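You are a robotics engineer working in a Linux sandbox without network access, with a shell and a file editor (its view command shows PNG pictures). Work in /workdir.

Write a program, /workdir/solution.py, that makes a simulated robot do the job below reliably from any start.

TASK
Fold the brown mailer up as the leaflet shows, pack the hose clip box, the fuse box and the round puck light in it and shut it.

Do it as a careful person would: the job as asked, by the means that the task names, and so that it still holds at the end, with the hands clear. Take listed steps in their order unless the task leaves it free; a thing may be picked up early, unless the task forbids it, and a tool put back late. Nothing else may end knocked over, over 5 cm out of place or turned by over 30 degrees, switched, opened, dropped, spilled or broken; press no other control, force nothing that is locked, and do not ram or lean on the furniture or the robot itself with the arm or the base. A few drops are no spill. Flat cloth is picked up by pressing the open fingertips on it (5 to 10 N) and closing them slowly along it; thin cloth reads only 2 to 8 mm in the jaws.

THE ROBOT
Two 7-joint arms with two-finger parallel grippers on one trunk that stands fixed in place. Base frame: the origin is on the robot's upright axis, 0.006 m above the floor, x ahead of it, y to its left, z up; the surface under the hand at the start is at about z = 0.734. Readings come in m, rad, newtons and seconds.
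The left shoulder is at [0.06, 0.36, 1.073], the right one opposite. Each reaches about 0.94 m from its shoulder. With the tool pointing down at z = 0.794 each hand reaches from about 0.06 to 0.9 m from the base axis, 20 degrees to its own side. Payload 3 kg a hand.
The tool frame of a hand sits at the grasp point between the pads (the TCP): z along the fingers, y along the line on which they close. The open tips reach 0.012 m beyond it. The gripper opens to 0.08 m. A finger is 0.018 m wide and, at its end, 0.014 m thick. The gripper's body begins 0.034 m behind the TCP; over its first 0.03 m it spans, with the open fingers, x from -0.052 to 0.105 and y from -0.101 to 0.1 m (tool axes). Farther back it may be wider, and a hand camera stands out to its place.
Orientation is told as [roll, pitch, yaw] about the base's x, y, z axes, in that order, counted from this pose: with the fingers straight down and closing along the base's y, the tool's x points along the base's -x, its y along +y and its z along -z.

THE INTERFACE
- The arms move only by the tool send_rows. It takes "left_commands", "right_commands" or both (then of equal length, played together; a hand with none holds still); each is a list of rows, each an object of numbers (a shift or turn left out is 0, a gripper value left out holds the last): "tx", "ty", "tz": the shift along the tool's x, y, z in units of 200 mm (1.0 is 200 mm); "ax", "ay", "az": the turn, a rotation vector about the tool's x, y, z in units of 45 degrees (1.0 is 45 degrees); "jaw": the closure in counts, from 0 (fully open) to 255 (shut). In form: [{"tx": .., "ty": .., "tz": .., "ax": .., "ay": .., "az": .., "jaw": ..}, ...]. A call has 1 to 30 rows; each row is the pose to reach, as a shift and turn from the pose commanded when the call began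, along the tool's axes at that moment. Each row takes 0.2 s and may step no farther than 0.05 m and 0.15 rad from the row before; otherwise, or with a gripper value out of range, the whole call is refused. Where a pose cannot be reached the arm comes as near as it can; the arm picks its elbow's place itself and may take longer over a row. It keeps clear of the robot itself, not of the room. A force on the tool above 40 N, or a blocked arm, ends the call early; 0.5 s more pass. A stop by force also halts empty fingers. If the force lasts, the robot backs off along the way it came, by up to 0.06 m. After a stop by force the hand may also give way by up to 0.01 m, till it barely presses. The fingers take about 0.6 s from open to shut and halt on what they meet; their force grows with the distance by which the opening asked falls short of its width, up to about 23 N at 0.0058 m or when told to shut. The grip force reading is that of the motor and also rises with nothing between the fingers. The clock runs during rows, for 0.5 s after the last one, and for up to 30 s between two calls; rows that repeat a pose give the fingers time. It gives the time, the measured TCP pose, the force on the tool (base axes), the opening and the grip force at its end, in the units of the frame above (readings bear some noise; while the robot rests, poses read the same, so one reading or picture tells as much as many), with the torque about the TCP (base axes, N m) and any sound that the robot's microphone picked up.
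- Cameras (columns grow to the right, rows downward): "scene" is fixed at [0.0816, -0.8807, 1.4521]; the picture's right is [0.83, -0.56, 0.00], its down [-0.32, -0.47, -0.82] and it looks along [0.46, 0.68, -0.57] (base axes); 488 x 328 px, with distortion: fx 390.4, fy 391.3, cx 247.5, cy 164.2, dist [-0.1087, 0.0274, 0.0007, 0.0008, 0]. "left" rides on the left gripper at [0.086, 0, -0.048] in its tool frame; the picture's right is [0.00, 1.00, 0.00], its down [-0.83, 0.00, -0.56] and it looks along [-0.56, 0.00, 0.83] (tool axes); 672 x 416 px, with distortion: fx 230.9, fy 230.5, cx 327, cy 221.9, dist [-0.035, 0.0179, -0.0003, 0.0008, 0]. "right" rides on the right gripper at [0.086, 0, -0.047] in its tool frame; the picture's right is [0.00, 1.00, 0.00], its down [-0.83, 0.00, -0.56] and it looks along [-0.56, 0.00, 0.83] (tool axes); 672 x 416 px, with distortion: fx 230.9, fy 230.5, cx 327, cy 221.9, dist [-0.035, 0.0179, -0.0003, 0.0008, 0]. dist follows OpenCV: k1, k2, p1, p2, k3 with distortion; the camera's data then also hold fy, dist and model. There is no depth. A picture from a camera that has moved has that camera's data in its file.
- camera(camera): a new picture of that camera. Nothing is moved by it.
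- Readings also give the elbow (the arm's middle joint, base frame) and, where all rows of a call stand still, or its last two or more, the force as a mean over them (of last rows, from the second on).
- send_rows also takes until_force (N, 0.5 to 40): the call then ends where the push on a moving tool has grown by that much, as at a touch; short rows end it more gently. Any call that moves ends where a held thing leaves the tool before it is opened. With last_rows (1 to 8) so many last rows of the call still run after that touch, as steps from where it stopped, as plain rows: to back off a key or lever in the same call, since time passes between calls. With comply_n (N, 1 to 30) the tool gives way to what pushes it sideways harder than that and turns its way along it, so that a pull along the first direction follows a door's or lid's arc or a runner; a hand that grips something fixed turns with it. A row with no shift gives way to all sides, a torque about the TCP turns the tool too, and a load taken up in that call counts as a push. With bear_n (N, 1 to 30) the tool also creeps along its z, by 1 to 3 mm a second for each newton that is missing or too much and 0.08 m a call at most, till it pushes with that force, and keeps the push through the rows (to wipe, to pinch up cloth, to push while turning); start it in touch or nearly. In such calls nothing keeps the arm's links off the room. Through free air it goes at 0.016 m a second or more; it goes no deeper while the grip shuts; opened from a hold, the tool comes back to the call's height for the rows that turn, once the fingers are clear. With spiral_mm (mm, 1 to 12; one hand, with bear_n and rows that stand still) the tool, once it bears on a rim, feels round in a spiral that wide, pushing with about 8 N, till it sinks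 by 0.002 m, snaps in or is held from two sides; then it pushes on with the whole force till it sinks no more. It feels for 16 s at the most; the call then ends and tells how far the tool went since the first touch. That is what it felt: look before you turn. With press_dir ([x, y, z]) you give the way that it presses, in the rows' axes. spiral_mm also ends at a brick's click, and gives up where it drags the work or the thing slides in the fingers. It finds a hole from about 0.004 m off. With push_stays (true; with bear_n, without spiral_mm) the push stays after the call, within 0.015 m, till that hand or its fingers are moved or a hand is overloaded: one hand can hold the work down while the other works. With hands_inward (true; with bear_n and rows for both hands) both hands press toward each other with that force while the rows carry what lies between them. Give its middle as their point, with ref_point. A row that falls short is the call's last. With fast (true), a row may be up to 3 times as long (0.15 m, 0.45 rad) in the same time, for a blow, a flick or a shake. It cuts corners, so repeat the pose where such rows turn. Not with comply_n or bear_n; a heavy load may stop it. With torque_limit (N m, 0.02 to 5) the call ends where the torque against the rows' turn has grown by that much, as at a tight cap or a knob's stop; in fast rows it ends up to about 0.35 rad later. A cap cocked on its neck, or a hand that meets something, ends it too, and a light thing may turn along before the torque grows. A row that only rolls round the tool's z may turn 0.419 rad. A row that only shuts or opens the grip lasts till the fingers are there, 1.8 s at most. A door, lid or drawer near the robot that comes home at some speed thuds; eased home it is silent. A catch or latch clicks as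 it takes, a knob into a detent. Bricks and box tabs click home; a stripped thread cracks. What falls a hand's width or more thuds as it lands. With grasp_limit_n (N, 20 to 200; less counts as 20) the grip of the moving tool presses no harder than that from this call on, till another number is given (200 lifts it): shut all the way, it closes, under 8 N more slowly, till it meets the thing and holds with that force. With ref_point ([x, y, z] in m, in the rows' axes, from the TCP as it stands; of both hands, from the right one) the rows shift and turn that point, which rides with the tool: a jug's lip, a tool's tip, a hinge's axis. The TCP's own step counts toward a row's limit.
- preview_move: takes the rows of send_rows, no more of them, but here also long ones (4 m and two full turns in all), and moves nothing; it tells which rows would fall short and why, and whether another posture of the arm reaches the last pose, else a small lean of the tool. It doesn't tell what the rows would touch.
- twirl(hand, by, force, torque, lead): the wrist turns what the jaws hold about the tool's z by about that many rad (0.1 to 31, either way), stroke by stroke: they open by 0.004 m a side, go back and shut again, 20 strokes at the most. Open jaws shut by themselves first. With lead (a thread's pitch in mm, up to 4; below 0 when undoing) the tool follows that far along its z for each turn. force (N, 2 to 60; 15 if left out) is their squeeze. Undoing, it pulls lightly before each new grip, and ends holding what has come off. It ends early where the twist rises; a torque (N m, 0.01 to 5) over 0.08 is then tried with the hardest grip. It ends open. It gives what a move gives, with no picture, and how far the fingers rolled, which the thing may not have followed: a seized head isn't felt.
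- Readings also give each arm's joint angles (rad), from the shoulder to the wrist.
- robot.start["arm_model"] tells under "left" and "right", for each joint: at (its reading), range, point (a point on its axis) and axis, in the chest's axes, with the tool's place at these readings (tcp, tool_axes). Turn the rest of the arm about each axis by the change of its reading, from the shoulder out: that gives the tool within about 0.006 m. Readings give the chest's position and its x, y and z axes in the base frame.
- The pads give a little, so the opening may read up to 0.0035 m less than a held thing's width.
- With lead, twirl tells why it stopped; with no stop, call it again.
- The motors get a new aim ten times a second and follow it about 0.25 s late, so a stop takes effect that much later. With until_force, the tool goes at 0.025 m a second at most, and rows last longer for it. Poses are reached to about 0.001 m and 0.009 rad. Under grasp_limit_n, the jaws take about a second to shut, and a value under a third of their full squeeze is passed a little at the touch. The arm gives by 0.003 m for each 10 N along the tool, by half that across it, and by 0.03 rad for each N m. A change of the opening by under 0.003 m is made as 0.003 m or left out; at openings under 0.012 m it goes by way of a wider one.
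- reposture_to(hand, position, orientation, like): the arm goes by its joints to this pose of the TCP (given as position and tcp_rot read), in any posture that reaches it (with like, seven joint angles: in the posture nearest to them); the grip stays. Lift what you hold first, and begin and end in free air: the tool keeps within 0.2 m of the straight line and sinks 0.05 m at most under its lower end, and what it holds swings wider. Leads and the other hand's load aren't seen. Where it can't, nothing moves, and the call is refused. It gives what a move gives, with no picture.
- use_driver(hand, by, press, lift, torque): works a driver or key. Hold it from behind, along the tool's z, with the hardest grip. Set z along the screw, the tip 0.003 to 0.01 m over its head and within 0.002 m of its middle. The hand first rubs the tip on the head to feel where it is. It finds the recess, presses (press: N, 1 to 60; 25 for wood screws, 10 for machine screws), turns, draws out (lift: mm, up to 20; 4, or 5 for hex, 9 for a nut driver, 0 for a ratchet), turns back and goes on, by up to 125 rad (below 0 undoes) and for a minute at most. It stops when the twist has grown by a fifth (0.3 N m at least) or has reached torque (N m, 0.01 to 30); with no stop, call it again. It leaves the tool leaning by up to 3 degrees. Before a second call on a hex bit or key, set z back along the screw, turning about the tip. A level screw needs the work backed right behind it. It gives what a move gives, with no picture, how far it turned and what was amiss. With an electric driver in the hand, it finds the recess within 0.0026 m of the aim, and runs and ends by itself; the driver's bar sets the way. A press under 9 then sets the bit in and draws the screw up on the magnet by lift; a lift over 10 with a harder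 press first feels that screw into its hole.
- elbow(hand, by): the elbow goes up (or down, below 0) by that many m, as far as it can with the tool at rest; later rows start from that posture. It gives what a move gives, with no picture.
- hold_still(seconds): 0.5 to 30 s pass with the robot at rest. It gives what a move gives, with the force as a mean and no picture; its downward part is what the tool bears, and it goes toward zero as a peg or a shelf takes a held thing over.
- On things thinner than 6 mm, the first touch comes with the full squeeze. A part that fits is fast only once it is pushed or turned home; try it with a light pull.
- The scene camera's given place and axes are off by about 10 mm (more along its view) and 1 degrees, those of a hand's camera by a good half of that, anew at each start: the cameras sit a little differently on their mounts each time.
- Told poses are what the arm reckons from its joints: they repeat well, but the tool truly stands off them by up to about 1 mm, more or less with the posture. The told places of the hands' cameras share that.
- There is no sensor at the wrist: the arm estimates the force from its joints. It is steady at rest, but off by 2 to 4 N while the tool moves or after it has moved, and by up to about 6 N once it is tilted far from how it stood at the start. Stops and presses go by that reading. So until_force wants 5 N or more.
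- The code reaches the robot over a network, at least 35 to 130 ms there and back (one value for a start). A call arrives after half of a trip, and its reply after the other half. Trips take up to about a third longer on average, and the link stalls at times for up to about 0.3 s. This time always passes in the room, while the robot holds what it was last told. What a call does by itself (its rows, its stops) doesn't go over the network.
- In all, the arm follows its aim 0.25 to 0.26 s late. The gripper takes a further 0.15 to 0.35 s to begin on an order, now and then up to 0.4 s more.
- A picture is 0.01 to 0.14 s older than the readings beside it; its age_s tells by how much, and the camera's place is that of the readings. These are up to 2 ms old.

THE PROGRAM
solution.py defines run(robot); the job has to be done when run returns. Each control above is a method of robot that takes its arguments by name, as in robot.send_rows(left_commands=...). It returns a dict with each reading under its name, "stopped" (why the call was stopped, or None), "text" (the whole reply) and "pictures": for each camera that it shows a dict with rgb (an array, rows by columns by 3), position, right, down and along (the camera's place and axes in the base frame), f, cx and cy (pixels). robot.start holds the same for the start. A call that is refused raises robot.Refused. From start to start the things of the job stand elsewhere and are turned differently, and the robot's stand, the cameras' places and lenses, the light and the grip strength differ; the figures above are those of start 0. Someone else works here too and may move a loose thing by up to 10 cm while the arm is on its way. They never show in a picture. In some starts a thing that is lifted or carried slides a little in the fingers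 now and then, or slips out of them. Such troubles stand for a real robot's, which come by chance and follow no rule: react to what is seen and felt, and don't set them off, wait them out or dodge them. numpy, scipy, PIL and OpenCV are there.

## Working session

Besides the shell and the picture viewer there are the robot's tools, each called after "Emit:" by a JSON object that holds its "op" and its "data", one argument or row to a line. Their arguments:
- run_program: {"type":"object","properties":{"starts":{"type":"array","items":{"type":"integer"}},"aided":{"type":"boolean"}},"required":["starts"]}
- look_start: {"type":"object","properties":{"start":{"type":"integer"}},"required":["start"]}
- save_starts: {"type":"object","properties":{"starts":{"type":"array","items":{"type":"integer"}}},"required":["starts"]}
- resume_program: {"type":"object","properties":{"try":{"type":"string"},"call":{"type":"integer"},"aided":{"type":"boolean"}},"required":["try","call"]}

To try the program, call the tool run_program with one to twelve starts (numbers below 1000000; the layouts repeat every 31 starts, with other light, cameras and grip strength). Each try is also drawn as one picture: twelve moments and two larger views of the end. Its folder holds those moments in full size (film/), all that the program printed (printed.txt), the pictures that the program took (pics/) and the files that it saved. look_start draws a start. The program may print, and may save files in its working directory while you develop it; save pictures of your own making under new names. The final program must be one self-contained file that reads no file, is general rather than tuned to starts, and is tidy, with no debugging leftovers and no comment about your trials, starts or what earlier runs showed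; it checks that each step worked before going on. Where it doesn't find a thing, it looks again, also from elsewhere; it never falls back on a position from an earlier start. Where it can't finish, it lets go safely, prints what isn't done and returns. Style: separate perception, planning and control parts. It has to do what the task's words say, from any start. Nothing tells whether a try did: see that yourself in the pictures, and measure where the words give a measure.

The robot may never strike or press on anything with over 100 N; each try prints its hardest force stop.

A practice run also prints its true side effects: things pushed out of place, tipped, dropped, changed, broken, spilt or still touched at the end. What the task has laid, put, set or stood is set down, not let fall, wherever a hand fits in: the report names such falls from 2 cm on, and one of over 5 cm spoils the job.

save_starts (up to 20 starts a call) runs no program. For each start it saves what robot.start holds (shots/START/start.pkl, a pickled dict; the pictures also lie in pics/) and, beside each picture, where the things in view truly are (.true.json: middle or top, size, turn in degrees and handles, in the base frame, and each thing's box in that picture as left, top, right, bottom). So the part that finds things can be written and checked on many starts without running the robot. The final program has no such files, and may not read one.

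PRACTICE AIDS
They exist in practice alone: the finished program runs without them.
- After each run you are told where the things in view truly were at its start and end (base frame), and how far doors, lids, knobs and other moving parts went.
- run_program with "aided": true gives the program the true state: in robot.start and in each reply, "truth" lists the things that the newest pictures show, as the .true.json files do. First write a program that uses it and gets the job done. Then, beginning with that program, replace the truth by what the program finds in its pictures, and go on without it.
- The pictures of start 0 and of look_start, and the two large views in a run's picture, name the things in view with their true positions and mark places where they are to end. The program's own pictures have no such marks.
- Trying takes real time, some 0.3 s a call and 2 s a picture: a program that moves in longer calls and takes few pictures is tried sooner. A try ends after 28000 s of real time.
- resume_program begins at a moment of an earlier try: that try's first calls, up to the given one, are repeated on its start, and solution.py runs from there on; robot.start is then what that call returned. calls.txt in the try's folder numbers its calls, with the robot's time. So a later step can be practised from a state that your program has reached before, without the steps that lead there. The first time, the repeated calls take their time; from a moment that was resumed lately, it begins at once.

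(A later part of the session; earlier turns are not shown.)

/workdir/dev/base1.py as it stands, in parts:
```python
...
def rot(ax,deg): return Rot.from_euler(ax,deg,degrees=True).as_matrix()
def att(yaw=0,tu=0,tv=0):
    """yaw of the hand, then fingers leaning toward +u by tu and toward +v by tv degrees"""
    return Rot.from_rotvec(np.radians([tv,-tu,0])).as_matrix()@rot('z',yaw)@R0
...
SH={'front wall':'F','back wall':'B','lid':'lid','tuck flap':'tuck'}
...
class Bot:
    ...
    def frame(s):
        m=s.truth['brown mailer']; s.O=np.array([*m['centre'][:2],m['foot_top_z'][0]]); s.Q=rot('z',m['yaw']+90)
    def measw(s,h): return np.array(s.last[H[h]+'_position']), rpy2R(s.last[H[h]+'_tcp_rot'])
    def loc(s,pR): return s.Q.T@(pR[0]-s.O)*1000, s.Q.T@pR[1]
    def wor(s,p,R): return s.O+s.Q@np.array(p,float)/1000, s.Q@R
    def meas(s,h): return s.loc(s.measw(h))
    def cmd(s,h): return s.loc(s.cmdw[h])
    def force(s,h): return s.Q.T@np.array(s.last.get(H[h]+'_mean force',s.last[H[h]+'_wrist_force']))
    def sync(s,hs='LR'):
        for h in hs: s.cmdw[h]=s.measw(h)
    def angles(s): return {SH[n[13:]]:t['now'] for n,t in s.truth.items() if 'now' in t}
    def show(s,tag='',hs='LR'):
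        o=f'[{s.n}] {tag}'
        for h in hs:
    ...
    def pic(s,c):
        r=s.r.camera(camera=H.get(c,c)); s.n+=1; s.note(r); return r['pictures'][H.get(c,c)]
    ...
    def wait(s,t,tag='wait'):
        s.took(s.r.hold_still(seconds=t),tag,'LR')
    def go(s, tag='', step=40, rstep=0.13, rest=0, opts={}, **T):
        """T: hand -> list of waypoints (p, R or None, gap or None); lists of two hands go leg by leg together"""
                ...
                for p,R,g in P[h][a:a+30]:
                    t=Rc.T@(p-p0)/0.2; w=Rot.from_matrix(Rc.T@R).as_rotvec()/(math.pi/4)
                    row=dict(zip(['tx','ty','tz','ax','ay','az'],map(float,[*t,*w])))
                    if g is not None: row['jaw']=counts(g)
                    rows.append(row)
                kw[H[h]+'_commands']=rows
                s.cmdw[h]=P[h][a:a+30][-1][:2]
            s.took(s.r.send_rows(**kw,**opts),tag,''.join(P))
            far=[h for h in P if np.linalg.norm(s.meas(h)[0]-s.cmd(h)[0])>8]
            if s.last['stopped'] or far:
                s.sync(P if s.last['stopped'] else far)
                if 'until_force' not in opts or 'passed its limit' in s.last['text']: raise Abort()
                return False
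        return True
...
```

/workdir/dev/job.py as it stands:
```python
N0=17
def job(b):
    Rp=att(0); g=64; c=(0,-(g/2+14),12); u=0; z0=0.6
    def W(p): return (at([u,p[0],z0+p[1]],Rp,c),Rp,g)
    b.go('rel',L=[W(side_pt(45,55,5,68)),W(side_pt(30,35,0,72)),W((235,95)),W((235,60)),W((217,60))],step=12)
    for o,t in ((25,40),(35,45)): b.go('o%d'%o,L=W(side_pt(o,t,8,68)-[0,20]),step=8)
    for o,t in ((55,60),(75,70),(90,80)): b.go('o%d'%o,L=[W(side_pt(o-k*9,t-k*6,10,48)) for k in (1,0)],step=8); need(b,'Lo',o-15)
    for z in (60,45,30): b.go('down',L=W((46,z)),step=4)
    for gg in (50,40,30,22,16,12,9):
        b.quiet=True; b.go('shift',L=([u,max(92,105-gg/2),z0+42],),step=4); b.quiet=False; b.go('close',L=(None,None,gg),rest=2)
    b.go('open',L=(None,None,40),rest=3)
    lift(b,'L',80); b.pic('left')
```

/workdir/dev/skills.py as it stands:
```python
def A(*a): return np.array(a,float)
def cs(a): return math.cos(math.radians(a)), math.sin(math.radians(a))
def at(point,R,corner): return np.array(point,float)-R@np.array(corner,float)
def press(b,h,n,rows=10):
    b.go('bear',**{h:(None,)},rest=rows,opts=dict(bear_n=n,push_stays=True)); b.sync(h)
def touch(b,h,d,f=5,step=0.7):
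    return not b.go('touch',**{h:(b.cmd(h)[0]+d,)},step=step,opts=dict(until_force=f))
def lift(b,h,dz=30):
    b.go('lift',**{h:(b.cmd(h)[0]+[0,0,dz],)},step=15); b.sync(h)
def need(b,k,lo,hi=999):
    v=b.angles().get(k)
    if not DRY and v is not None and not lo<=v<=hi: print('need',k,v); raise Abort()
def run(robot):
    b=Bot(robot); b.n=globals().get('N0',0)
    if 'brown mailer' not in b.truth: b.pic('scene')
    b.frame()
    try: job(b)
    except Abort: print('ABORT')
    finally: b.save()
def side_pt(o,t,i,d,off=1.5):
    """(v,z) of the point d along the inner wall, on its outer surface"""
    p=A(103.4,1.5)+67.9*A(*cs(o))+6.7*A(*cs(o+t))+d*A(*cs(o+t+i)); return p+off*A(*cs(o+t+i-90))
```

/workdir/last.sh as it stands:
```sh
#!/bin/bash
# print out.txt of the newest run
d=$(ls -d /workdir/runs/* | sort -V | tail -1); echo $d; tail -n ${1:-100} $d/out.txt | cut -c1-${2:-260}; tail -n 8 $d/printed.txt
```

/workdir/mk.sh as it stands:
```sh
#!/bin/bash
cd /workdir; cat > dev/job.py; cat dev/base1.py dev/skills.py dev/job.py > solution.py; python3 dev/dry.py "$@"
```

```bash
cd /workdir && grep -l "tuck=" runs/*/out.txt; for r in 015 017; do d=$(ls -d runs/${r}* | head -1); echo "== $d"; sed -n '/^def job/,$p' $d/solution.py; cut -c1-170 $d/out.txt | head -40; done
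```

```text
runs/015_start0/out.txt
== runs/015_start0
def job(b):
    Rh=att(0,0); Rp=att(-90); c=(0,-14*np.sign(Rp[0,1]),12); v=40
    b.go('pre',L=([250,v+80,150],Rp,0),R=([-30,-100,200],att(0),80))
    b.go('pre',L=[([342,v,100],),([342,v,18],)],R=[([-30,v-30,120],Rh),([-30,v-30,21],)])
    b.pic('left')
    press(b,'R',20)
    touch(b,'L',[0,0,-10])
    z0=b.meas('L')[0][2]-12
    def P(a,r,dz=0): return (at([64+r*cs(a)[0],v,z0+r*cs(a)[1]+dz],Rp,c),)
    b.go('in',L=P(0,256),step=2)
    b.go('in',L=P(0,252),step=1)
    for a in (1,2,4,7,10): b.go('arc%d'%a,L=P(a,252-a/4),step=2)
    need(b,'B',2)
    for a in (15,20,30,40,50,60,70,80,90): b.go('arc%d'%a,L=P(a,252-a/5),step=10)
    b.go('rel',L=[P(a,248-a/6) for a in range(80,19,-10)],step=20)
[1] pre L(250 120 150.6) F(1 -1 1) g0.0 R(-31 -101 199.7) F(2 1 0) g80.2 |M 0 0 1 y0 t0| 
[2] pre L(342 39 19.3) F(0 -0 2) g0.0 R(-30 9 20.5) F(1 -1 2) g80.2 |M 0 0 1 y0 t0| 
[4] bear R(-30 9 15.0) F(-3 -6 17) g80.2 |M 0 0 1 y0 t0| 
[5] touch L(342 40 11.9) F(2 -1 0) g0.0 |M 0 0 1 y0 t0|  stopped in row 15 (left hand): TOUCH
[6] in L(334 40 11.8) F(1 -2 0) g0.0 |M 0 0 1 y0 t0| 
[7] in L(332 40 12.7) F(4 -0 -0) g0.0 |M 0 0 1 y0 t0| 
[8] arc1 L(332 40 16.7) F(4 -0 -1) g0.0 |M 0 0 1 y0 t0| 
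[9] arc2 L(331 40 21.5) F(7 -1 1) g0.0 |M 0 0 1 y0 t0| B=1 lid=2
[10] arc4 L(330 40 29.8) F(5 1 0) g0.0 |M 0 0 1 y0 t0| B=2 lid=3
[11] arc7 L(329 40 43.2) F(7 -0 -0) g0.0 |M 0 0 1 y0 t0| B=4 lid=4
[12] arc10 L(327 40 56.3) F(8 -2 1) g0.0 |M 0 0 1 y0 t0| B=5 lid=7 tuck=2
[13] arc15 L(322 41 78.0) F(7 -0 1) g0.0 |M 0 0 1 y0 t0| B=7 lid=10 tuck=4
[14] arc20 L(314 41 98.5) F(8 0 2) g0.0 |M 0 0 1 y0 t0| B=9 lid=13 tuck=5
[15] arc30 L(293 41 136.1) F(6 1 3) g0.0 |M 0 0 1 y0 t0| B=10 lid=25 tuck=7
[16] arc40 L(265 40 168.0) F(2 0 1) g0.0 |M 0 0 1 y0 t0| lid=7
[17] arc50 L(234 40 196.8) F(1 0 -0) g0.0 |M 0 0 1 y0 t0| 
[18] arc60 L(198 39 219.3) F(1 -1 0) g0.0 |M 0 0 1 y0 t0| 
[19] arc70 L(160 40 234.9) F(2 -1 -0) g0.0 |M 0 0 1 y0 t0| 
[20] arc80 L(119 39 243.8) F(1 0 1) g0.0 |M 0 0 1 y0 t0| 
[21] arc90 L(98 39 244.4) F(1 0 2) g0.0 |M 0 0 1 y0 t0|  left hand out of reach, approached as far as the arm can: row 3 (row 3: the arm would meet the other arm; short b
ABORT
== runs/017_start13
def job(b):
    Rp=att(-90); c=(0,54*np.sign(Rp[0,1]),12); z0=0.4; v=92
    def P(a,r,dz=0): return (at([-64-r*cs(a)[0],v,z0+r*cs(a)[1]+dz],Rp,c),)
    b.go('push',L=[([-181,v,40],)]+[P(a,67,-15) for a in range(40,91,10)]+[P(a,54,2) for a in range(100,141,10)],step=10)
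    for a in (150,160,170,176,182): b.go('flat%d'%a,L=P(a,54,2),step=3,rest=10)
    b.wait(6)
    b.go('rel',L=[P(a,56,2) for a in range(170,89,-10)]+[([-150,v,72],)],step=8)
    b.go('over',L=[([-150,v,100],),([-60,v,100],),([-60,v,64],)])
    b.go('back',L=([-122,v,64],),step=8)
    b.go('rel',L=([-70,v,64],),step=8)
[13] push L(-79 93 49.2) F(-10 2 4) g79.2 |M 1 1 2 y-1 t0| F=137 Lfe=-4 Rfe=-4
[14] flat150 L(-73 92 43.3) F(-12 3 9) g78.8 |M 2 1 2 y-2 t0| F=145 Lfe=-22 Rfe=-22
[15] flat160 L(-68 92 35.5) F(-10 4 11) g79.2 |M 2 1 2 y-2 t0| F=154 Lfe=-55 Rfe=-55
[16] flat170 L(-65 91 29.5) F(-8 1 16) g79.2 |M 2 1 2 y-2 t0| F=161 Lfe=-76 Rfe=-76
[17] flat176 L(-64 90 27.7) F(-11 3 23) g79.2 |M 2 1 2 y-2 t0| F=162 Lfe=-79 Rfe=-79
ABORT
```

```bash
cd /workdir && cat >> dev/skills.py <<'E'
def chain(B,lid,tuck,d):
    """(u,z) of the point d along back wall, lid and tuck, on the outer face"""
    p=A(64,1.5); a=0
    for L,t in ((68,B),(124.7,lid),(999,tuck)):
        a+=t; k=min(d,L); p=p+k*A(*cs(a)); d-=k
        if d<=0: break
    return p+1.5*A(*cs(a-90))
def fold_front(b,top=148):
    Rh=att(180,-20); Rp=att(-90); c=(0,54*np.sign(Rp[0,1]),12)
    b.quiet=True
    b.go('pre',L=([-150,160,200],att(-45),80),R=([60,-200,200],att(90),80))
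    b.go('pre',L=[([-195,-20,120],Rp),([-195,-20,18],)],R=[([32,-68,120],Rh),([32,-68,21],)])
    press(b,'R',20)
    touch(b,'L',[0,0,-10])
    z0=b.z0=b.meas('L')[0][2]-12
    def P(a,r,v=-20,dz=0): return (at([-64-r*cs(a)[0],v,z0+r*cs(a)[1]+dz],Rp,c),)
    b.go('in',L=P(0,67.5),step=2)
    b.go('in',L=P(0,61.5),step=1)
    b.go('arc',L=[P(a,61.5+a/25) for a in range(3,46,3)],step=4); need(b,'F',30)
    b.go('rel',L=P(40,80),step=5)
    v=92
    b.go('re',L=[P(8,80,v),P(15,67,v,-15)])
    b.quiet=False
    b.go('push',L=[P(a,67,v,-15) for a in range(20,91,10)]+[P(a,54,v,2) for a in np.linspace(100,top,6)],step=12)
    b.wait(6)
    b.go('rel',L=[P(a,58,v,2) for a in range(140,89,-10)]+[([-150,v,72],),([-150,v+40,130],)],step=15)
E
./mk.sh 8 <<'E'
def job(b):
    b.pic('scene')
    fold_front(b)
    z0=b.z0; v=30
    Rp=att(-90,8); c=(0,-14*np.sign(Rp[0,1]),12)
    def W(u,z,v=v): return (at([u,v,z0+z],Rp,c),Rp,0)
    b.go('totuck',L=[([0,260,200],),([250,200,150],),W(328,80),W(328,5)])
    touch(b,'L',[0,0,-10]); z0=(b.meas('L')[0]+Rp@c)[2]
    def T(a,r,dz=0): return W(256.7+r*cs(a)[0],r*cs(a)[1]+dz)
    b.go('in',L=T(0,57),step=1.5)
    b.pic('left')
    b.go('arc',L=[T(a,56.5) for a in range(3,25,3)],step=4)
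    b.go('arc',L=[T(a,56.5) for a in range(27,55,3)],step=4)
    b.go('rel',L=T(40,80),step=5)
E
```

```text
call 2 fold_front:pre: L near limit j4
call 3 fold_front:pre: L near limit j4
call 13 fold_front:rel: L near limit j4
dry: calls 20 time 41
```

Emit:
{"op": "run_program", "data": {
  "starts": [8],
  "aided": true
}}

```text
start 8: the program ran to its end; ended at 53 s after 20 calls; force stops 0; side effects: parcel is still touched; parcel right side is still touched; picture: runs/022_start8/film.png
truly, at the start (base frame, m): brown mailer middle [0.459, 0.024, 0.746], turned -94.0 degrees; hose clip box middle [0.568, -0.336, 0.754], turned -102.0 degrees; brown mailer inside top [0.463, 0.024, 0.747], turned -94.0 degrees; fuse box middle [0.518, 0.345, 0.753], turned -89.0 degrees; round puck light middle [0.598, 0.283, 0.753], turned -36.0 degrees; brown mailer right wall top middle [0.447, -0.15, 0.746], turned to 0.0 degrees (shut 90.0, open 0.0); brown mailer right inner wall middle [0.445, -0.187, 0.746], turned to 0.0 degrees (shut 90.0, open 0.0); brown mailer right back ear middle [0.547, -0.11, 0.746], turned to 0.0 degrees (shut 90.0, open 0.0); brown mailer right outer wall middle [0.45, -0.113, 0.746], turned to 0.0 degrees (shut 90.0, open 0.0); brown mailer left inner wall middle [0.473, 0.236, 0.746], turned to 0.0 degrees (shut 90.0, open 0.0); brown mailer right lid wing middle [0.646, -0.106, 0.746], turned to 0.0 degrees (shut 90.0, open 0.0); brown mailer left wall top middle [0.47, 0.199, 0.746], turned to 0.0 degrees (shut 90.0, open 0.0); brown mailer right front ear middle [0.354, -0.098, 0.746], turned to -0.0 degrees (shut 90.0, open 0.0); brown mailer left back ear middle [0.564, 0.147, 0.746], turned to 0.0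 degrees (shut 90.0, open 0.0); brown mailer left outer wall middle [0.468, 0.162, 0.746], turned to 0.0 degrees (shut 90.0, open 0.0); brown mailer back wall middle [0.557, 0.018, 0.746], turned to -0.0 degrees (shut 90.0, open 0.0)
truly, at the end (base frame, m): brown mailer middle [0.457, 0.025, 0.746], turned -94.0 degrees; hose clip box middle [0.568, -0.336, 0.754], turned -102.0 degrees; brown mailer inside top [0.461, 0.024, 0.747], turned -94.0 degrees; fuse box middle [0.518, 0.345, 0.753], turned -89.0 degrees; brown mailer right outer wall middle [0.448, -0.113, 0.746], turned to -0.0 degrees (shut 90.0, open 0.0); brown mailer tuck flap middle [0.743, 0.006, 0.746], turned to 0.2 degrees (shut 90.0, open 0.0); brown mailer right back ear middle [0.545, -0.11, 0.746], turned to 0.0 degrees (shut 90.0, open 0.0); brown mailer back wall middle [0.555, 0.018, 0.746], turned to -0.0 degrees (shut 90.0, open 0.0); brown mailer right wall top middle [0.446, -0.15, 0.746], turned to 0.1 degrees (shut 90.0, open 0.0); brown mailer right front ear middle [0.377, -0.099, 0.778], turned to -10.6 degrees (shut 90.0, open 0.0); brown mailer front wall middle [0.39, 0.029, 0.78], turned to 85.0 degrees (shut 90.0, open 0.0); brown mailer right inner wall middle [0.443, -0.187, 0.746], turned to 0.0 degrees (shut 90.0, open 0.0); brown mailer lid middle [0.651, 0.012, 0.746], turned to 0.1 degrees (shut 90.0, open 0.0); brown mailer right lid wing middle [0.644, -0.105, 0.746], turned to -0.0 degrees (shut 90.0, open 0.0); brown mailer left lid wing middle [0.659, 0.129, 0.746], turned to -0.0 degrees (shut 90.0, open 0.0); brown mailer left outer wall middle [0.466, 0.162, 0.746], turned to 0.0 degrees (shut 90.0, open 0.0)
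truly, parts that move: brown mailer right wall top turns from 90 (shut) to 0 (open) degrees: 0 at the start, 0 to 0.1 on the way, 0.1 at the end; brown mailer right inner wall turns from 90 (shut) to 0 (open) degrees: 0 at the start, 0 to 0 on the way, 0 at the end; brown mailer right back ear turns from 90 (shut) to 0 (open) degrees: 0 at the start, 0 to 0 on the way, 0 at the end; brown mailer right outer wall turns from 90 (shut) to 0 (open) degrees: 0 at the start, 0 to 0 on the way, -0 at the end; brown mailer left inner wall turns from 90 (shut) to 0 (open) degrees: 0 at the start, 0 to 0 on the way, -0 at the end; brown mailer right lid wing turns from 90 (shut) to 0 (open) degrees: 0 at the start, 0 to 0 on the way, -0 at the end; brown mailer left wall top turns from 90 (shut) to 0 (open) degrees: 0 at the start, 0 to 0 on the way, 0 at the end; brown mailer right front ear turns from 90 (shut) to 0 (open) degrees: -0 at the start, -25.4 to -0 on the way, -10.6 at the end
```

```bash
cd /workdir && ./last.sh
```

```text
/workdir/runs/022_start8
[11] push L(-74 92 43.5) F(-8 0 14) g79.1 |M 3 1 2 y-1 t0| F=143 Lfe=-14 Rfe=-14
[12] wait L(-73 92 42.1) F(-7 -1 12) g79.4 R(32 -67 18.4) F(3 -1 21) g80.0 |M 3 1 2 y-1 t0| F=146 Lfe=-25 Rfe=-25
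[13] rel L(-151 132 130.3) F(1 -2 -2) g80.0 |M 3 1 2 y-1 t0| F=85 Lfe=-11 Rfe=-11
[14] totuck L(340 30 14.4) F(0 -1 1) g0.0 |M 3 1 2 y-1 t0| F=85 Rfe=-11
[15] touch L(340 30 14.4) F(0 0 1) g0.0 |M 3 1 2 y-1 t0| F=85 Rfe=-11 stopped in row 5 (left hand): TOUCH
[16] in L(329 33 15.8) F(10 3 0) g0.0 |M 1 1 2 y0 t0| F=85 Rfe=-11
[18] arc L(326 34 40.5) F(14 4 -1) g0.0 |M -1 1 2 y0 t0| B=1 F=85 Rfe=-11 lid=6 tuck=4
[19] arc L(301 30 60.0) F(1 1 -0) g0.0 |M -2 1 2 y0 t0| F=85 Rfe=-11
[20] rel L(329 30 65.4) F(-0 1 0) g0.0 |M -2 1 2 y0 t0| F=85 Rfe=-11
```

```bash
cd /workdir && ./mk.sh 022 13 <<'E'
N0=13
def job(b):
    v=50
    Rp=att(-90,8); c=(0,-14*np.sign(Rp[0,1]),12); z0=0.5
    def W(u,z,v=v): return (at([u,v,z0+z],Rp,c),Rp,0)
    b.quiet=True
    lift(b,'R',30)
    Rh=att(0,12)
    b.go('hold',R=[([100,-100,130],att(90)),([225,-45,80],Rh),([225,-45,20],)])
    press(b,'R',20)
    b.go('totuck',L=[([0,260,200],),([250,240,150],),W(328,80,150),W(328,60),W(328,5)])
    b.quiet=False
    touch(b,'L',[0,0,-10]); z0=(b.meas('L')[0]+Rp@c)[2]
    def T(a,r,dz=0): return W(256.7+r*cs(a)[0],r*cs(a)[1]+dz)
    b.go('in',L=T(0,57),step=1.5)
    b.go('arc',L=[T(a,57) for a in range(3,25,3)],step=4)
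    b.go('arc',L=[T(a,57) for a in range(27,52,3)],step=4)
    b.go('rel',L=T(40,80),step=5)
E
```

```text
call 4 job:totuck: hands 0 Lbody-Rbody row 19; arms 9 Rbody-bump row 21
call 5 job:touch: arms 7 Rbody-bump row 8; hands 0 Lbody-Rbody row 0
call 6 job:in: arms -7 Rbody-bump row 9; hands 0 Lbody-Rbody row 0
call 7 job:arc: arms -5 Rbody-bump row 0; hands 0 Lbody-Rbody row 0
call 8 job:arc: arms 8 Rbody-bump row 0; hands 0 Lbody-Rbody row 0
call 9 job:rel: arms 24 l56-l7 row 0; hands 0 Lbody-Rbody row 0
dry: calls 9 time 21
```

```bash
cd /workdir && ./mk.sh 022 13 <<'E'
N0=13
def job(b):
    v=55
    Rp=att(-90,8); c=(0,-14*np.sign(Rp[0,1]),12); z0=0.5
    def W(u,z,v=v): return (at([u,v,z0+z],Rp,c),Rp,0)
    b.quiet=True
    lift(b,'R',30)
    Rh=att(90,0,8)
    b.go('hold',R=[([100,-100,130],att(90)),([190,-55,80],Rh),([190,-55,20],)])
    press(b,'R',20)
    b.go('totuck',L=[([0,260,200],),([250,240,150],),W(328,80,150),W(328,60),W(328,5)])
    b.quiet=False
    touch(b,'L',[0,0,-10]); z0=(b.meas('L')[0]+Rp@c)[2]
    def T(a,r,dz=0): return W(256.7+r*cs(a)[0],r*cs(a)[1]+dz)
    b.go('in',L=T(0,57),step=1.5)
    b.go('arc',L=[T(a,57) for a in range(3,25,3)],step=4)
    b.go('arc',L=[T(a,57) for a in range(27,52,3)],step=4)
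    b.go('rel',L=T(40,80),step=5)
E
```

```text
dry: calls 9 time 19
```

Emit:
{"op": "resume_program", "data": {
  "try": "022_start8",
  "call": 13,
  "aided": true
}}

```text
start 8: the program ran to its end; ended at 38 s after 1 calls; force stops 0; side effects: none; picture: runs/023_start8/film.png
truly, at the start (base frame, m): brown mailer middle [0.459, 0.024, 0.746], turned -94.0 degrees; hose clip box middle [0.568, -0.336, 0.754], turned -102.0 degrees; brown mailer inside top [0.463, 0.024, 0.747], turned -94.0 degrees; fuse box middle [0.518, 0.345, 0.753], turned -89.0 degrees; round puck light middle [0.598, 0.283, 0.753], turned -36.0 degrees; brown mailer right wall top middle [0.447, -0.15, 0.746], turned to 0.0 degrees (shut 90.0, open 0.0); brown mailer right inner wall middle [0.445, -0.187, 0.746], turned to 0.0 degrees (shut 90.0, open 0.0); brown mailer right back ear middle [0.547, -0.11, 0.746], turned to 0.0 degrees (shut 90.0, open 0.0); brown mailer right outer wall middle [0.45, -0.113, 0.746], turned to 0.0 degrees (shut 90.0, open 0.0); brown mailer left inner wall middle [0.473, 0.236, 0.746], turned to 0.0 degrees (shut 90.0, open 0.0); brown mailer right lid wing middle [0.646, -0.106, 0.746], turned to 0.0 degrees (shut 90.0, open 0.0); brown mailer left wall top middle [0.47, 0.199, 0.746], turned to 0.0 degrees (shut 90.0, open 0.0); brown mailer right front ear middle [0.354, -0.098, 0.746], turned to -0.0 degrees (shut 90.0, open 0.0); brown mailer left back ear middle [0.564, 0.147, 0.746], turned to 0.0 degrees (shut 90.0, open 0.0); brown mailer left outer wall middle [0.468, 0.162, 0.746], turned to 0.0 degrees (shut 90.0, open 0.0); brown mailer back wall middle [0.557, 0.018, 0.746], turned to -0.0 degrees (shut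 90.0, open 0.0)
truly, at the end (base frame, m): brown mailer middle [0.461, 0.025, 0.746], turned -95.0 degrees; hose clip box middle [0.568, -0.336, 0.754], turned -102.0 degrees; brown mailer inside top [0.465, 0.025, 0.747], turned -95.0 degrees; fuse box middle [0.518, 0.345, 0.753], turned -89.0 degrees; round puck light middle [0.598, 0.283, 0.753], turned -36.0 degrees; brown mailer right outer wall middle [0.45, -0.112, 0.746], turned to -0.0 degrees (shut 90.0, open 0.0); brown mailer right back ear middle [0.547, -0.111, 0.746], turned to 0.0 degrees (shut 90.0, open 0.0); brown mailer back wall middle [0.559, 0.017, 0.746], turned to 0.0 degrees (shut 90.0, open 0.0); brown mailer right wall top middle [0.447, -0.149, 0.746], turned to 0.1 degrees (shut 90.0, open 0.0); brown mailer right front ear middle [0.379, -0.097, 0.778], turned to -10.6 degrees (shut 90.0, open 0.0); brown mailer front wall middle [0.394, 0.03, 0.78], turned to 85.0 degrees (shut 90.0, open 0.0); brown mailer left front ear middle [0.4, 0.159, 0.778], turned to -10.6 degrees (shut 90.0, open 0.0); brown mailer right inner wall middle [0.444, -0.186, 0.746], turned to 0.0 degrees (shut 90.0, open 0.0); brown mailer right lid wing middle [0.646, -0.108, 0.746], turned to 0.0 degrees (shut 90.0, open 0.0); brown mailer lid middle [0.655, 0.009, 0.746], turned to -0.0 degrees (shut 90.0, open 0.0); brown mailer left outer wall middle [0.472, 0.162, 0.746], turned to 0.0 degrees (shut 90.0, open 0.0)
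truly, parts that move: brown mailer right wall top turns from 90 (shut) to 0 (open) degrees: 0 at the start, 0 to 0.1 on the way, 0.1 at the end; brown mailer right inner wall turns from 90 (shut) to 0 (open) degrees: 0 at the start, 0 to 0 on the way, 0 at the end; brown mailer right back ear turns from 90 (shut) to 0 (open) degrees: 0 at the start, 0 to 0 on the way, 0 at the end; brown mailer right outer wall turns from 90 (shut) to 0 (open) degrees: 0 at the start, 0 to 0 on the way, -0 at the end; brown mailer left inner wall turns from 90 (shut) to 0 (open) degrees: 0 at the start, 0 to 0 on the way, -0 at the end; brown mailer right lid wing turns from 90 (shut) to 0 (open) degrees: 0 at the start, 0 to 0 on the way, 0 at the end; brown mailer left wall top turns from 90 (shut) to 0 (open) degrees: 0 at the start, 0 to 0 on the way, 0 at the end; brown mailer right front ear turns from 90 (shut) to 0 (open) degrees: -0 at the start, -25.4 to -0 on the way, -10.6 at the end
```

```bash
cd /workdir && ./last.sh
```

```text
/workdir/runs/023_start8
ABORT
```

```bash
cd /workdir && python3 - <<'E'
s=open('dev/base1.py').read()
s=s.replace("""s.Q=rot('z',m['yaw']+90)
""","""s.Q=rot('z',m['yaw']+90)
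        P=[(0,0)]; X=[m['centre'][:2]]
        for n,t in s.truth.items():
            if 'now' not in t: continue
            k=SH[n[13:]]
            for q in [t['pivot'],t['centre']]:
                l=s.Q.T@(np.array(q)-s.O)
                if k in ('F','B','lid','tuck'): P.append((l[0],0)); X.append(q[:2])
                elif k[1:] in ('o','t','i'): P.append((0,l[1])); X.append(q[:2])
        P=np.array(P); X=np.array(X); a=P-P.mean(0); c=X-X.mean(0)
        s.Q=rot('z',math.degrees(math.atan2((a[:,0]*c[:,1]-a[:,1]*c[:,0]).sum(),(a*c).sum()))); s.O[:2]=X.mean(0)-s.Q[:2,:2]@P.mean(0)
""")
s=s.replace("s.cmd(h)[0])>8]","s.cmd(h)[0])>(16 if tag in ('lift','bear') else 8)]")
open('dev/base1.py','w').write(s)
E
cp dev/job.py /tmp/j.py; ./mk.sh 022 13 < /tmp/j.py
```

```text
dry: calls 9 time 19
```

Emit:
{"op": "resume_program", "data": {
  "try": "022_start8",
  "call": 13,
  "aided": true
}}

```text
start 8: the program ran to its end; ended at 62 s after 9 calls; force stops 0; side effects: parcel lid is still touched; picture: runs/024_start8/film.png
truly, at the start (base frame, m): brown mailer middle [0.459, 0.024, 0.746], turned -94.0 degrees; hose clip box middle [0.568, -0.336, 0.754], turned -102.0 degrees; brown mailer inside top [0.463, 0.024, 0.747], turned -94.0 degrees; fuse box middle [0.518, 0.345, 0.753], turned -89.0 degrees; round puck light middle [0.598, 0.283, 0.753], turned -36.0 degrees; brown mailer right wall top middle [0.447, -0.15, 0.746], turned to 0.0 degrees (shut 90.0, open 0.0); brown mailer right inner wall middle [0.445, -0.187, 0.746], turned to 0.0 degrees (shut 90.0, open 0.0); brown mailer right back ear middle [0.547, -0.11, 0.746], turned to 0.0 degrees (shut 90.0, open 0.0); brown mailer right outer wall middle [0.45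, -0.113, 0.746], turned to 0.0 degrees (shut 90.0, open 0.0); brown mailer left inner wall middle [0.473, 0.236, 0.746], turned to 0.0 degrees (shut 90.0, open 0.0); brown mailer right lid wing middle [0.646, -0.106, 0.746], turned to 0.0 degrees (shut 90.0, open 0.0); brown mailer left wall top middle [0.47, 0.199, 0.746], turned to 0.0 degrees (shut 90.0, open 0.0); brown mailer right front ear middle [0.354, -0.098, 0.746], turned to -0.0 degrees (shut 90.0, open 0.0); brown mailer left back ear middle [0.564, 0.147, 0.746], turned to 0.0 degrees (shut 90.0, open 0.0); brown mailer left outer wall middle [0.468, 0.162, 0.746], turned to 0.0 degrees (shut 90.0, open 0.0); brown mailer back wall middle [0.557, 0.018, 0.746], turned to -0.0 degrees (shut 90.0, open 0.0)
truly, at the end (base frame, m): brown mailer middle [0.46, 0.024, 0.746], turned -94.0 degrees; hose clip box middle [0.568, -0.336, 0.754], turned -102.0 degrees; brown mailer inside top [0.464, 0.024, 0.748], turned -94.0 degrees; fuse box middle [0.518, 0.345, 0.753], turned -89.0 degrees; round puck light middle [0.598, 0.283, 0.753], turned -36.0 degrees; brown mailer lid middle [0.654, 0.01, 0.746], turned to 0.0 degrees (shut 90.0, open 0.0); brown mailer right lid wing middle [0.647, -0.107, 0.746], turned to 0.1 degrees (shut 90.0, open 0.0); brown mailer tuck flap middle [0.745, 0.004, 0.756], turned to 20.1 degrees (shut 90.0, open 0.0); brown mailer back wall middle [0.558, 0.017, 0.746], turned to -0.0 degrees (shut 90.0, open 0.0); brown mailer right back ear middle [0.548, -0.111, 0.746], turned to 0.0 degrees (shut 90.0, open 0.0); brown mailer left lid wing middle [0.664, 0.127, 0.746], turned to 0.0 degrees (shut 90.0, open 0.0); brown mailer left back ear middle [0.566, 0.146, 0.746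], turned to 0.0 degrees (shut 90.0, open 0.0); brown mailer right outer wall middle [0.451, -0.113, 0.746], turned to 0.0 degrees (shut 90.0, open 0.0); brown mailer right wall top middle [0.448, -0.15, 0.746], turned to 0.1 degrees (shut 90.0, open 0.0); brown mailer right inner wall middle [0.445, -0.187, 0.746], turned to 0.0 degrees (shut 90.0, open 0.0); brown mailer front wall middle [0.394, 0.029, 0.78], turned to 85.0 degrees (shut 90.0, open 0.0)
truly, parts that move: brown mailer right wall top turns from 90 (shut) to 0 (open) degrees: 0 at the start, 0 to 0.1 on the way, 0.1 at the end; brown mailer right inner wall turns from 90 (shut) to 0 (open) degrees: 0 at the start, 0 to 0 on the way, 0 at the end; brown mailer right back ear turns from 90 (shut) to 0 (open) degrees: 0 at the start, 0 to 0 on the way, 0 at the end; brown mailer right outer wall turns from 90 (shut) to 0 (open) degrees: 0 at the start, 0 to 0 on the way, 0 at the end; brown mailer left inner wall turns from 90 (shut) to 0 (open) degrees: 0 at the start, 0 to 0 on the way, -0 at the end; brown mailer right lid wing turns from 90 (shut) to 0 (open) degrees: 0 at the start, 0 to 0.1 on the way, 0.1 at the end; brown mailer left wall top turns from 90 (shut) to 0 (open) degrees: 0 at the start, 0 to 0 on the way, -0 at the end; brown mailer right front ear turns from 90 (shut) to 0 (open) degrees: -0 at the start, -10.6 to -0 on the way, -10.6 at the end
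```

```bash
cd /workdir && ./last.sh
```

```text
/workdir/runs/024_start8
[18] touch L(341 56 14.3) F(1 -1 2) g0.0 |M -1 -0 2 y-0 t0| F=85 Rfe=-11 stopped in row 11 (left hand): TOUCH
[19] in L(328 56 15.0) F(7 -1 0) g0.0 |M -1 -0 2 y1 t0| F=85 Rfe=-11
[20] arc L(322 57 36.8) F(9 2 -4) g0.0 |M -2 -1 2 y1 t0| F=85 Rfe=-11 tuck=21
[21] arc L(307 57 60.9) F(8 1 2) g0.0 |M -2 -1 2 y1 t0| F=85 Rfe=-11 tuck=48
[22] rel L(330 55 65.8) F(-1 0 -1) g0.0 |M -2 -1 2 y1 t0| F=85 Rfe=-11 tuck=20
```

```bash
cd /workdir && ./mk.sh 024 22 <<'E'
N0=22
def job(b):
    v=20; z0=0.5
    Rp=att(-90,8); c=(0,-14*np.sign(Rp[0,1]),12)
    def W(p,lean=8): R=att(-90,lean); return (at([p[0],v,z0+max(p[1],0.5)],R,c),R,0)
    b.quiet=True
    lift(b,'R',30)
    Rh=att(90,0,10)
    b.go('hold',R=[([150,-215,100],),([0,-215,70],Rh),([0,-215,20],)])
    press(b,'R',20)
    b.quiet=False
    b.go('re',L=[W((324,40)),W((324,1))])
    def E(B): k=min(B,22); return W(chain(B,.72*k,20+.27*k,255)-[0,18])
    b.go('a',L=[E(B) for B in range(0,11,2)],step=6)
    b.go('a',L=[E(B) for B in range(12,23,2)],step=10)
    b.go('a',L=[E(B) for B in range(25,36,5)],step=10)
    b.go('a',L=[E(B) for B in range(40,51,5)],step=10); need(b,'B',30)
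    def Fc(B,d): return W(chain(B,16*(d-68)/d/.72,20+6*max(d-193,0)/62,d),max(0,8-(B-50)/5))
    b.go('b',L=[Fc(B,235) for B in range(55,76,5)],step=20)
    b.go('b',L=[Fc(B,235) for B in range(80,101,5)],step=20)
    b.go('c',L=[Fc(B,d) for B,d in ((105,225),(110,210),(115,195),(120,185),(125,170))],step=15)
    b.go('c',L=[Fc(B,d) for B,d in ((130,155),(135,140),(140,125))],step=10)
    b.go('c',L=[Fc(B,d) for B,d in ((144,115),(148,110))],step=8)
    b.wait(7); b.pic('scene')
    b.go('rel',L=[Fc(B,d) for B,d in ((140,125),(130,155),(120,185),(110,210),(100,225),(90,235),(80,235),(70,235),(60,235))],step=20)
    lift(b,'L',60)
E
```

```text
dry: calls 17 time 32
```

Emit:
{"op": "resume_program", "data": {
  "try": "024_start8",
  "call": 22,
  "aided": true
}}

```text
start 8: the program ran to its end; ended at 83 s after 8 calls; force stops 0; side effects: parcel right inner is still touched; picture: runs/025_start8/film.png
truly, at the start (base frame, m): brown mailer middle [0.459, 0.024, 0.746], turned -94.0 degrees; hose clip box middle [0.568, -0.336, 0.754], turned -102.0 degrees; brown mailer inside top [0.463, 0.024, 0.747], turned -94.0 degrees; fuse box middle [0.518, 0.345, 0.753], turned -89.0 degrees; round puck light middle [0.598, 0.283, 0.753], turned -36.0 degrees; brown mailer right wall top middle [0.447, -0.15, 0.746], turned to 0.0 degrees (shut 90.0, open 0.0); brown mailer right inner wall middle [0.445, -0.187, 0.746], turned to 0.0 degrees (shut 90.0, open 0.0); brown mailer right back ear middle [0.547, -0.11, 0.746], turned to 0.0 degrees (shut 90.0, open 0.0); brown mailer right outer wall middle [0.45, -0.113, 0.746], turned to 0.0 degrees (shut 90.0, open 0.0); brown mailer left inner wall middle [0.473, 0.236, 0.746], turned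 to 0.0 degrees (shut 90.0, open 0.0); brown mailer right lid wing middle [0.646, -0.106, 0.746], turned to 0.0 degrees (shut 90.0, open 0.0); brown mailer left wall top middle [0.47, 0.199, 0.746], turned to 0.0 degrees (shut 90.0, open 0.0); brown mailer right front ear middle [0.354, -0.098, 0.746], turned to -0.0 degrees (shut 90.0, open 0.0); brown mailer left back ear middle [0.564, 0.147, 0.746], turned to 0.0 degrees (shut 90.0, open 0.0); brown mailer left outer wall middle [0.468, 0.162, 0.746], turned to 0.0 degrees (shut 90.0, open 0.0); brown mailer back wall middle [0.557, 0.018, 0.746], turned to -0.0 degrees (shut 90.0, open 0.0)
truly, at the end (base frame, m): brown mailer middle [0.46, 0.025, 0.746], turned -94.0 degrees; hose clip box middle [0.568, -0.336, 0.754], turned -102.0 degrees; brown mailer inside top [0.464, 0.025, 0.748], turned -94.0 degrees; fuse box middle [0.518, 0.345, 0.753], turned -89.0 degrees; round puck light middle [0.598, 0.283, 0.753], turned -36.0 degrees; brown mailer right inner wall middle [0.445, -0.186, 0.746], turned to 0.1 degrees (shut 90.0, open 0.0); brown mailer right wall top middle [0.448, -0.15, 0.746], turned to -0.1 degrees (shut 90.0, open 0.0); brown mailer right outer wall middle [0.45, -0.112, 0.746], turned to -0.0 degrees (shut 90.0, open 0.0); brown mailer right front ear middle [0.379, -0.098, 0.778], turned to -10.6 degrees (shut 90.0, open 0.0); brown mailer right back ear middle [0.547, -0.11, 0.746], turned to 0.0 degrees (shut 90.0, open 0.0); brown mailer right lid wing middle [0.646, -0.106, 0.746], turned to 0.1 degrees (shut 90.0, open 0.0); brown mailer lid middle [0.654, 0.011, 0.746], turned to 0.0 degrees (shut 90.0, open 0.0); brown mailer front wall middle [0.393, 0.03, 0.78], turned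 to 85.0 degrees (shut 90.0, open 0.0); brown mailer back wall middle [0.558, 0.018, 0.746], turned to -0.0 degrees (shut 90.0, open 0.0); brown mailer tuck flap middle [0.744, 0.005, 0.757], turned to 21.4 degrees (shut 90.0, open 0.0); brown mailer left lid wing middle [0.663, 0.128, 0.746], turned to 0.0 degrees (shut 90.0, open 0.0)
truly, parts that move: brown mailer right wall top turns from 90 (shut) to 0 (open) degrees: 0 at the start, -0.1 to 0.1 on the way, -0.1 at the end; brown mailer right inner wall turns from 90 (shut) to 0 (open) degrees: 0 at the start, 0 to 0.1 on the way, 0.1 at the end; brown mailer right back ear turns from 90 (shut) to 0 (open) degrees: 0 at the start, 0 to 0 on the way, 0 at the end; brown mailer right outer wall turns from 90 (shut) to 0 (open) degrees: 0 at the start, 0 to 0 on the way, -0 at the end; brown mailer left inner wall turns from 90 (shut) to 0 (open) degrees: 0 at the start, 0 to 0 on the way, -0 at the end; brown mailer right lid wing turns from 90 (shut) to 0 (open) degrees: 0 at the start, 0 to 0.1 on the way, 0.1 at the end; brown mailer left wall top turns from 90 (shut) to 0 (open) degrees: 0 at the start, 0 to 0 on the way, -0 at the end; brown mailer right front ear turns from 90 (shut) to 0 (open) degrees: -0 at the start, -10.6 to -0 on the way, -10.6 at the end
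```

```bash
cd /workdir && ./last.sh
```

```text
/workdir/runs/025_start8
[26] re L(338 21 15.7) F(1 -1 -0) g0.0 |M -0 1 2 y0 t0| F=85 Lfe=-11 Rfe=-11 tuck=20
[27] a L(311 20 84.8) F(2 0 -1) g0.0 |M -0 1 2 y0 t0| F=85 Rfe=-11 tuck=21
[28] a L(267 20 154.3) F(1 -0 -1) g0.0 |M -0 1 2 y0 t0| F=85 Rfe=-11 tuck=21
[29] a L(226 20 192.8) F(1 0 0) g0.0 |M -0 1 2 y0 t0| F=85 Rfe=-11 tuck=21
[30] a L(171 20 225.4) F(2 0 -1) g0.0 |M -0 1 2 y0 t0| F=85 Rfe=-11 tuck=21
need B -0.0
ABORT
```

```bash
cd /workdir && python3 - <<'E'
s=open('dev/job.py').read()
s=s.replace("N0=22","N0=26")
a=s.index("    b.quiet=True"); e=s.index("    def E(B)")
s=s[:a]+s[e:]
s=s.replace("-[0,18])","-[7*(1-k/22),18])")
s=s.replace("b.go('a',L=[E(B) for B in range(0,11,2)],step=6)","b.go('a',L=E(0),step=3); b.go('a',L=[E(B) for B in range(1,5)],step=6); b.go('a',L=[E(B) for B in range(6,11,2)],step=8); need(b,'B',3)")
open('/tmp/j.py','w').write(s)
E
./mk.sh 025 26 < /tmp/j.py
```

```text
dry: calls 15 time 27
```

Emit:
{"op": "resume_program", "data": {
  "try": "025_start8",
  "call": 26,
  "aided": true
}}

```text
start 8: the program ran to its end; ended at 73 s after 1 calls; force stops 0; side effects: parcel right inner is still touched; parcel flap is still touched; picture: runs/026_start8/film.png
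truly, at the start (base frame, m): brown mailer middle [0.459, 0.024, 0.746], turned -94.0 degrees; hose clip box middle [0.568, -0.336, 0.754], turned -102.0 degrees; brown mailer inside top [0.463, 0.024, 0.747], turned -94.0 degrees; fuse box middle [0.518, 0.345, 0.753], turned -89.0 degrees; round puck light middle [0.598, 0.283, 0.753], turned -36.0 degrees; brown mailer right wall top middle [0.447, -0.15, 0.746], turned to 0.0 degrees (shut 90.0, open 0.0); brown mailer right inner wall middle [0.445, -0.187, 0.746], turned to 0.0 degrees (shut 90.0, open 0.0); brown mailer right back ear middle [0.547, -0.11, 0.746], turned to 0.0 degrees (shut 90.0, open 0.0); brown mailer right outer wall middle [0.45, -0.113, 0.746], turned to 0.0 degrees (shut 90.0, open 0.0); brown mailer left inner wall middle [0.473, 0.236, 0.746], turned to 0.0 degrees (shut 90.0, open 0.0); brown mailer right lid wing middle [0.646, -0.106, 0.746], turned to 0.0 degrees (shut 90.0, open 0.0); brown mailer left wall top middle [0.47, 0.199, 0.746], turned to 0.0 degrees (shut 90.0, open 0.0); brown mailer right front ear middle [0.354, -0.098, 0.746], turned to -0.0 degrees (shut 90.0, open 0.0); brown mailer left back ear middle [0.564, 0.147, 0.746], turned to 0.0 degrees (shut 90.0, open 0.0); brown mailer left outer wall middle [0.468, 0.162, 0.746], turned to 0.0 degrees (shut 90.0, open 0.0); brown mailer back wall middle [0.557, 0.018, 0.746], turned to -0.0 degrees (shut 90.0, open 0.0)
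truly, at the end (base frame, m): brown mailer middle [0.457, 0.025, 0.746], turned -93.0 degrees; hose clip box middle [0.568, -0.336, 0.754], turned -102.0 degrees; brown mailer inside top [0.461, 0.025, 0.748], turned -93.0 degrees; fuse box middle [0.518, 0.345, 0.753], turned -89.0 degrees; round puck light middle [0.598, 0.283, 0.753], turned -36.0 degrees; brown mailer right inner wall middle [0.444, -0.186, 0.746], turned to 0.1 degrees (shut 90.0, open 0.0); brown mailer right wall top middle [0.447, -0.149, 0.746], turned to -0.1 degrees (shut 90.0, open 0.0); brown mailer tuck flap middle [0.741, 0.008, 0.76], turned to 26.5 degrees (shut 90.0, open 0.0); brown mailer right outer wall middle [0.449, -0.112, 0.746], turned to -0.0 degrees (shut 90.0, open 0.0); brown mailer right front ear middle [0.377, -0.099, 0.778], turned to -10.6 degrees (shut 90.0, open 0.0); brown mailer right back ear middle [0.546, -0.109, 0.746], turned to 0.0 degrees (shut 90.0, open 0.0); brown mailer lid middle [0.651, 0.013, 0.746], turned to 0.0 degrees (shut 90.0, open 0.0); brown mailer left lid wing middle [0.659, 0.131, 0.746], turned to 0.0 degrees (shut 90.0, open 0.0); brown mailer right lid wing middle [0.645, -0.104, 0.746], turned to 0.1 degrees (shut 90.0, open 0.0); brown mailer front wall middle [0.39, 0.029, 0.78], turned to 85.0 degrees (shut 90.0, open 0.0); brown mailer back wall middle [0.555, 0.019, 0.746], turned to -0.0 degrees (shut 90.0, open 0.0)
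truly, parts that move: brown mailer right wall top turns from 90 (shut) to 0 (open) degrees: 0 at the start, -0.1 to 0.1 on the way, -0.1 at the end; brown mailer right inner wall turns from 90 (shut) to 0 (open) degrees: 0 at the start, 0 to 0.1 on the way, 0.1 at the end; brown mailer right back ear turns from 90 (shut) to 0 (open) degrees: 0 at the start, 0 to 0 on the way, 0 at the end; brown mailer right outer wall turns from 90 (shut) to 0 (open) degrees: 0 at the start, 0 to 0 on the way, -0 at the end; brown mailer left inner wall turns from 90 (shut) to 0 (open) degrees: 0 at the start, 0 to 0 on the way, 0 at the end; brown mailer right lid wing turns from 90 (shut) to 0 (open) degrees: 0 at the start, 0 to 0.1 on the way, 0.1 at the end; brown mailer left wall top turns from 90 (shut) to 0 (open) degrees: 0 at the start, 0 to 0 on the way, 0 at the end; brown mailer right front ear turns from 90 (shut) to 0 (open) degrees: -0 at the start, -10.6 to -0 on the way, -10.6 at the end
```

```bash
cd /workdir && ./last.sh
```

```text
/workdir/runs/026_start8
[27] a L(325 25 23.3) F(13 4 4) g0.0 |M -3 -0 1 y1 t0| F=85 Rfe=-11 tuck=26
ABORT
```

```bash
cd /workdir && sed -i 's/(16 if tag in (.lift.,.bear.) else 8)/16/' dev/base1.py && python3 - <<'E'
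s=open('dev/job.py').read()
s=s.replace("20+.27*k,255)-[7*(1-k/22),18])","32-.2*k,255)-[2,18])")
s=s.replace("b.go('a',L=E(0),step=3)","b.go('a',L=[W(chain(0,0,t,255)-[2,18]) for t in (18,23,28,32)],step=3)")
open('/tmp/j.py','w').write(s)
E
./mk.sh 025 26 < /tmp/j.py
```

```text
dry: calls 15 time 28
```

Emit:
{"op": "resume_program", "data": {
  "try": "025_start8",
  "call": 26,
  "aided": true
}}

```text
start 8: the program ran to its end; ended at 108 s after 15 calls; force stops 0; side effects: parcel right inner is still touched; picture: runs/027_start8/film.png
truly, at the start (base frame, m): brown mailer middle [0.459, 0.024, 0.746], turned -94.0 degrees; hose clip box middle [0.568, -0.336, 0.754], turned -102.0 degrees; brown mailer inside top [0.463, 0.024, 0.747], turned -94.0 degrees; fuse box middle [0.518, 0.345, 0.753], turned -89.0 degrees; round puck light middle [0.598, 0.283, 0.753], turned -36.0 degrees; brown mailer right wall top middle [0.447, -0.15, 0.746], turned to 0.0 degrees (shut 90.0, open 0.0); brown mailer right inner wall middle [0.445, -0.187, 0.746], turned to 0.0 degrees (shut 90.0, open 0.0); brown mailer right back ear middle [0.547, -0.11, 0.746], turned to 0.0 degrees (shut 90.0, open 0.0); brown mailer right outer wall middle [0.45, -0.113, 0.746], turned to 0.0 degrees (shut 90.0, open 0.0); brown mailer left inner wall middle [0.473, 0.236, 0.746], turned to 0.0 degrees (shut 90.0, open 0.0); brown mailer right lid wing middle [0.646, -0.106, 0.746], turned to 0.0 degrees (shut 90.0, open 0.0); brown mailer left wall top middle [0.47, 0.199, 0.746], turned to 0.0 degrees (shut 90.0, open 0.0); brown mailer right front ear middle [0.354, -0.098, 0.746], turned to -0.0 degrees (shut 90.0, open 0.0); brown mailer left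 back ear middle [0.564, 0.147, 0.746], turned to 0.0 degrees (shut 90.0, open 0.0); brown mailer left outer wall middle [0.468, 0.162, 0.746], turned to 0.0 degrees (shut 90.0, open 0.0); brown mailer back wall middle [0.557, 0.018, 0.746], turned to -0.0 degrees (shut 90.0, open 0.0)
truly, at the end (base frame, m): brown mailer middle [0.469, 0.024, 0.746], turned -96.0 degrees; hose clip box middle [0.568, -0.336, 0.754], turned -102.0 degrees; brown mailer inside top [0.473, 0.023, 0.748], turned -96.0 degrees; fuse box middle [0.518, 0.345, 0.753], turned -89.0 degrees; round puck light middle [0.598, 0.283, 0.753], turned -36.0 degrees; brown mailer right inner wall middle [0.447, -0.187, 0.746], turned to 0.2 degrees (shut 90.0, open 0.0); brown mailer right wall top middle [0.451, -0.15, 0.746], turned to -0.1 degrees (shut 90.0, open 0.0); brown mailer right outer wall middle [0.455, -0.113, 0.746], turned to -0.0 degrees (shut 90.0, open 0.0); brown mailer tuck flap middle [0.522, 0.018, 0.966], turned to 21.1 degrees (shut 90.0, open 0.0); brown mailer right back ear middle [0.524, -0.112, 0.778], turned to -1.2 degrees (shut 90.0, open 0.0); brown mailer right front ear middle [0.383, -0.096, 0.778], turned to -10.6 degrees (shut 90.0, open 0.0); brown mailer right lid wing middle [0.526, -0.101, 0.877], turned to 0.1 degrees (shut 90.0, open 0.0); brown mailer lid middle [0.538, 0.016, 0.876], turned to 11.1 degrees (shut 90.0, open 0.0); brown mailer left lid wing middle [0.55, 0.133, 0.877], turned to 0.0 degrees (shut 90.0, open 0.0); brown mailer front wall middle [0.402, 0.031, 0.78], turned to 84.4 degrees (shut 90.0, open 0.0); brown mailer back wall middle [0.537, 0.016, 0.78], turned to 82.2 degrees (shut 90.0, open 0.0)
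truly, parts that move: brown mailer right wall top turns from 90 (shut) to 0 (open) degrees: 0 at the start, -0.1 to 0.1 on the way, -0.1 at the end; brown mailer right inner wall turns from 90 (shut) to 0 (open) degrees: 0 at the start, 0 to 0.2 on the way, 0.2 at the end; brown mailer right back ear turns from 90 (shut) to 0 (open) degrees: 0 at the start, -6.8 to 0.2 on the way, -1.2 at the end; brown mailer right outer wall turns from 90 (shut) to 0 (open) degrees: 0 at the start, -0.1 to 0.4 on the way, -0 at the end; brown mailer left inner wall turns from 90 (shut) to 0 (open) degrees: 0 at the start, 0 to 0 on the way, 0 at the end; brown mailer right lid wing turns from 90 (shut) to 0 (open) degrees: 0 at the start, 0 to 0.1 on the way, 0.1 at the end; brown mailer left wall top turns from 90 (shut) to 0 (open) degrees: 0 at the start, 0 to 0 on the way, 0 at the end; brown mailer right front ear turns from 90 (shut) to 0 (open) degrees: -0 at the start, -10.6 to -0 on the way, -10.6 at the end
```

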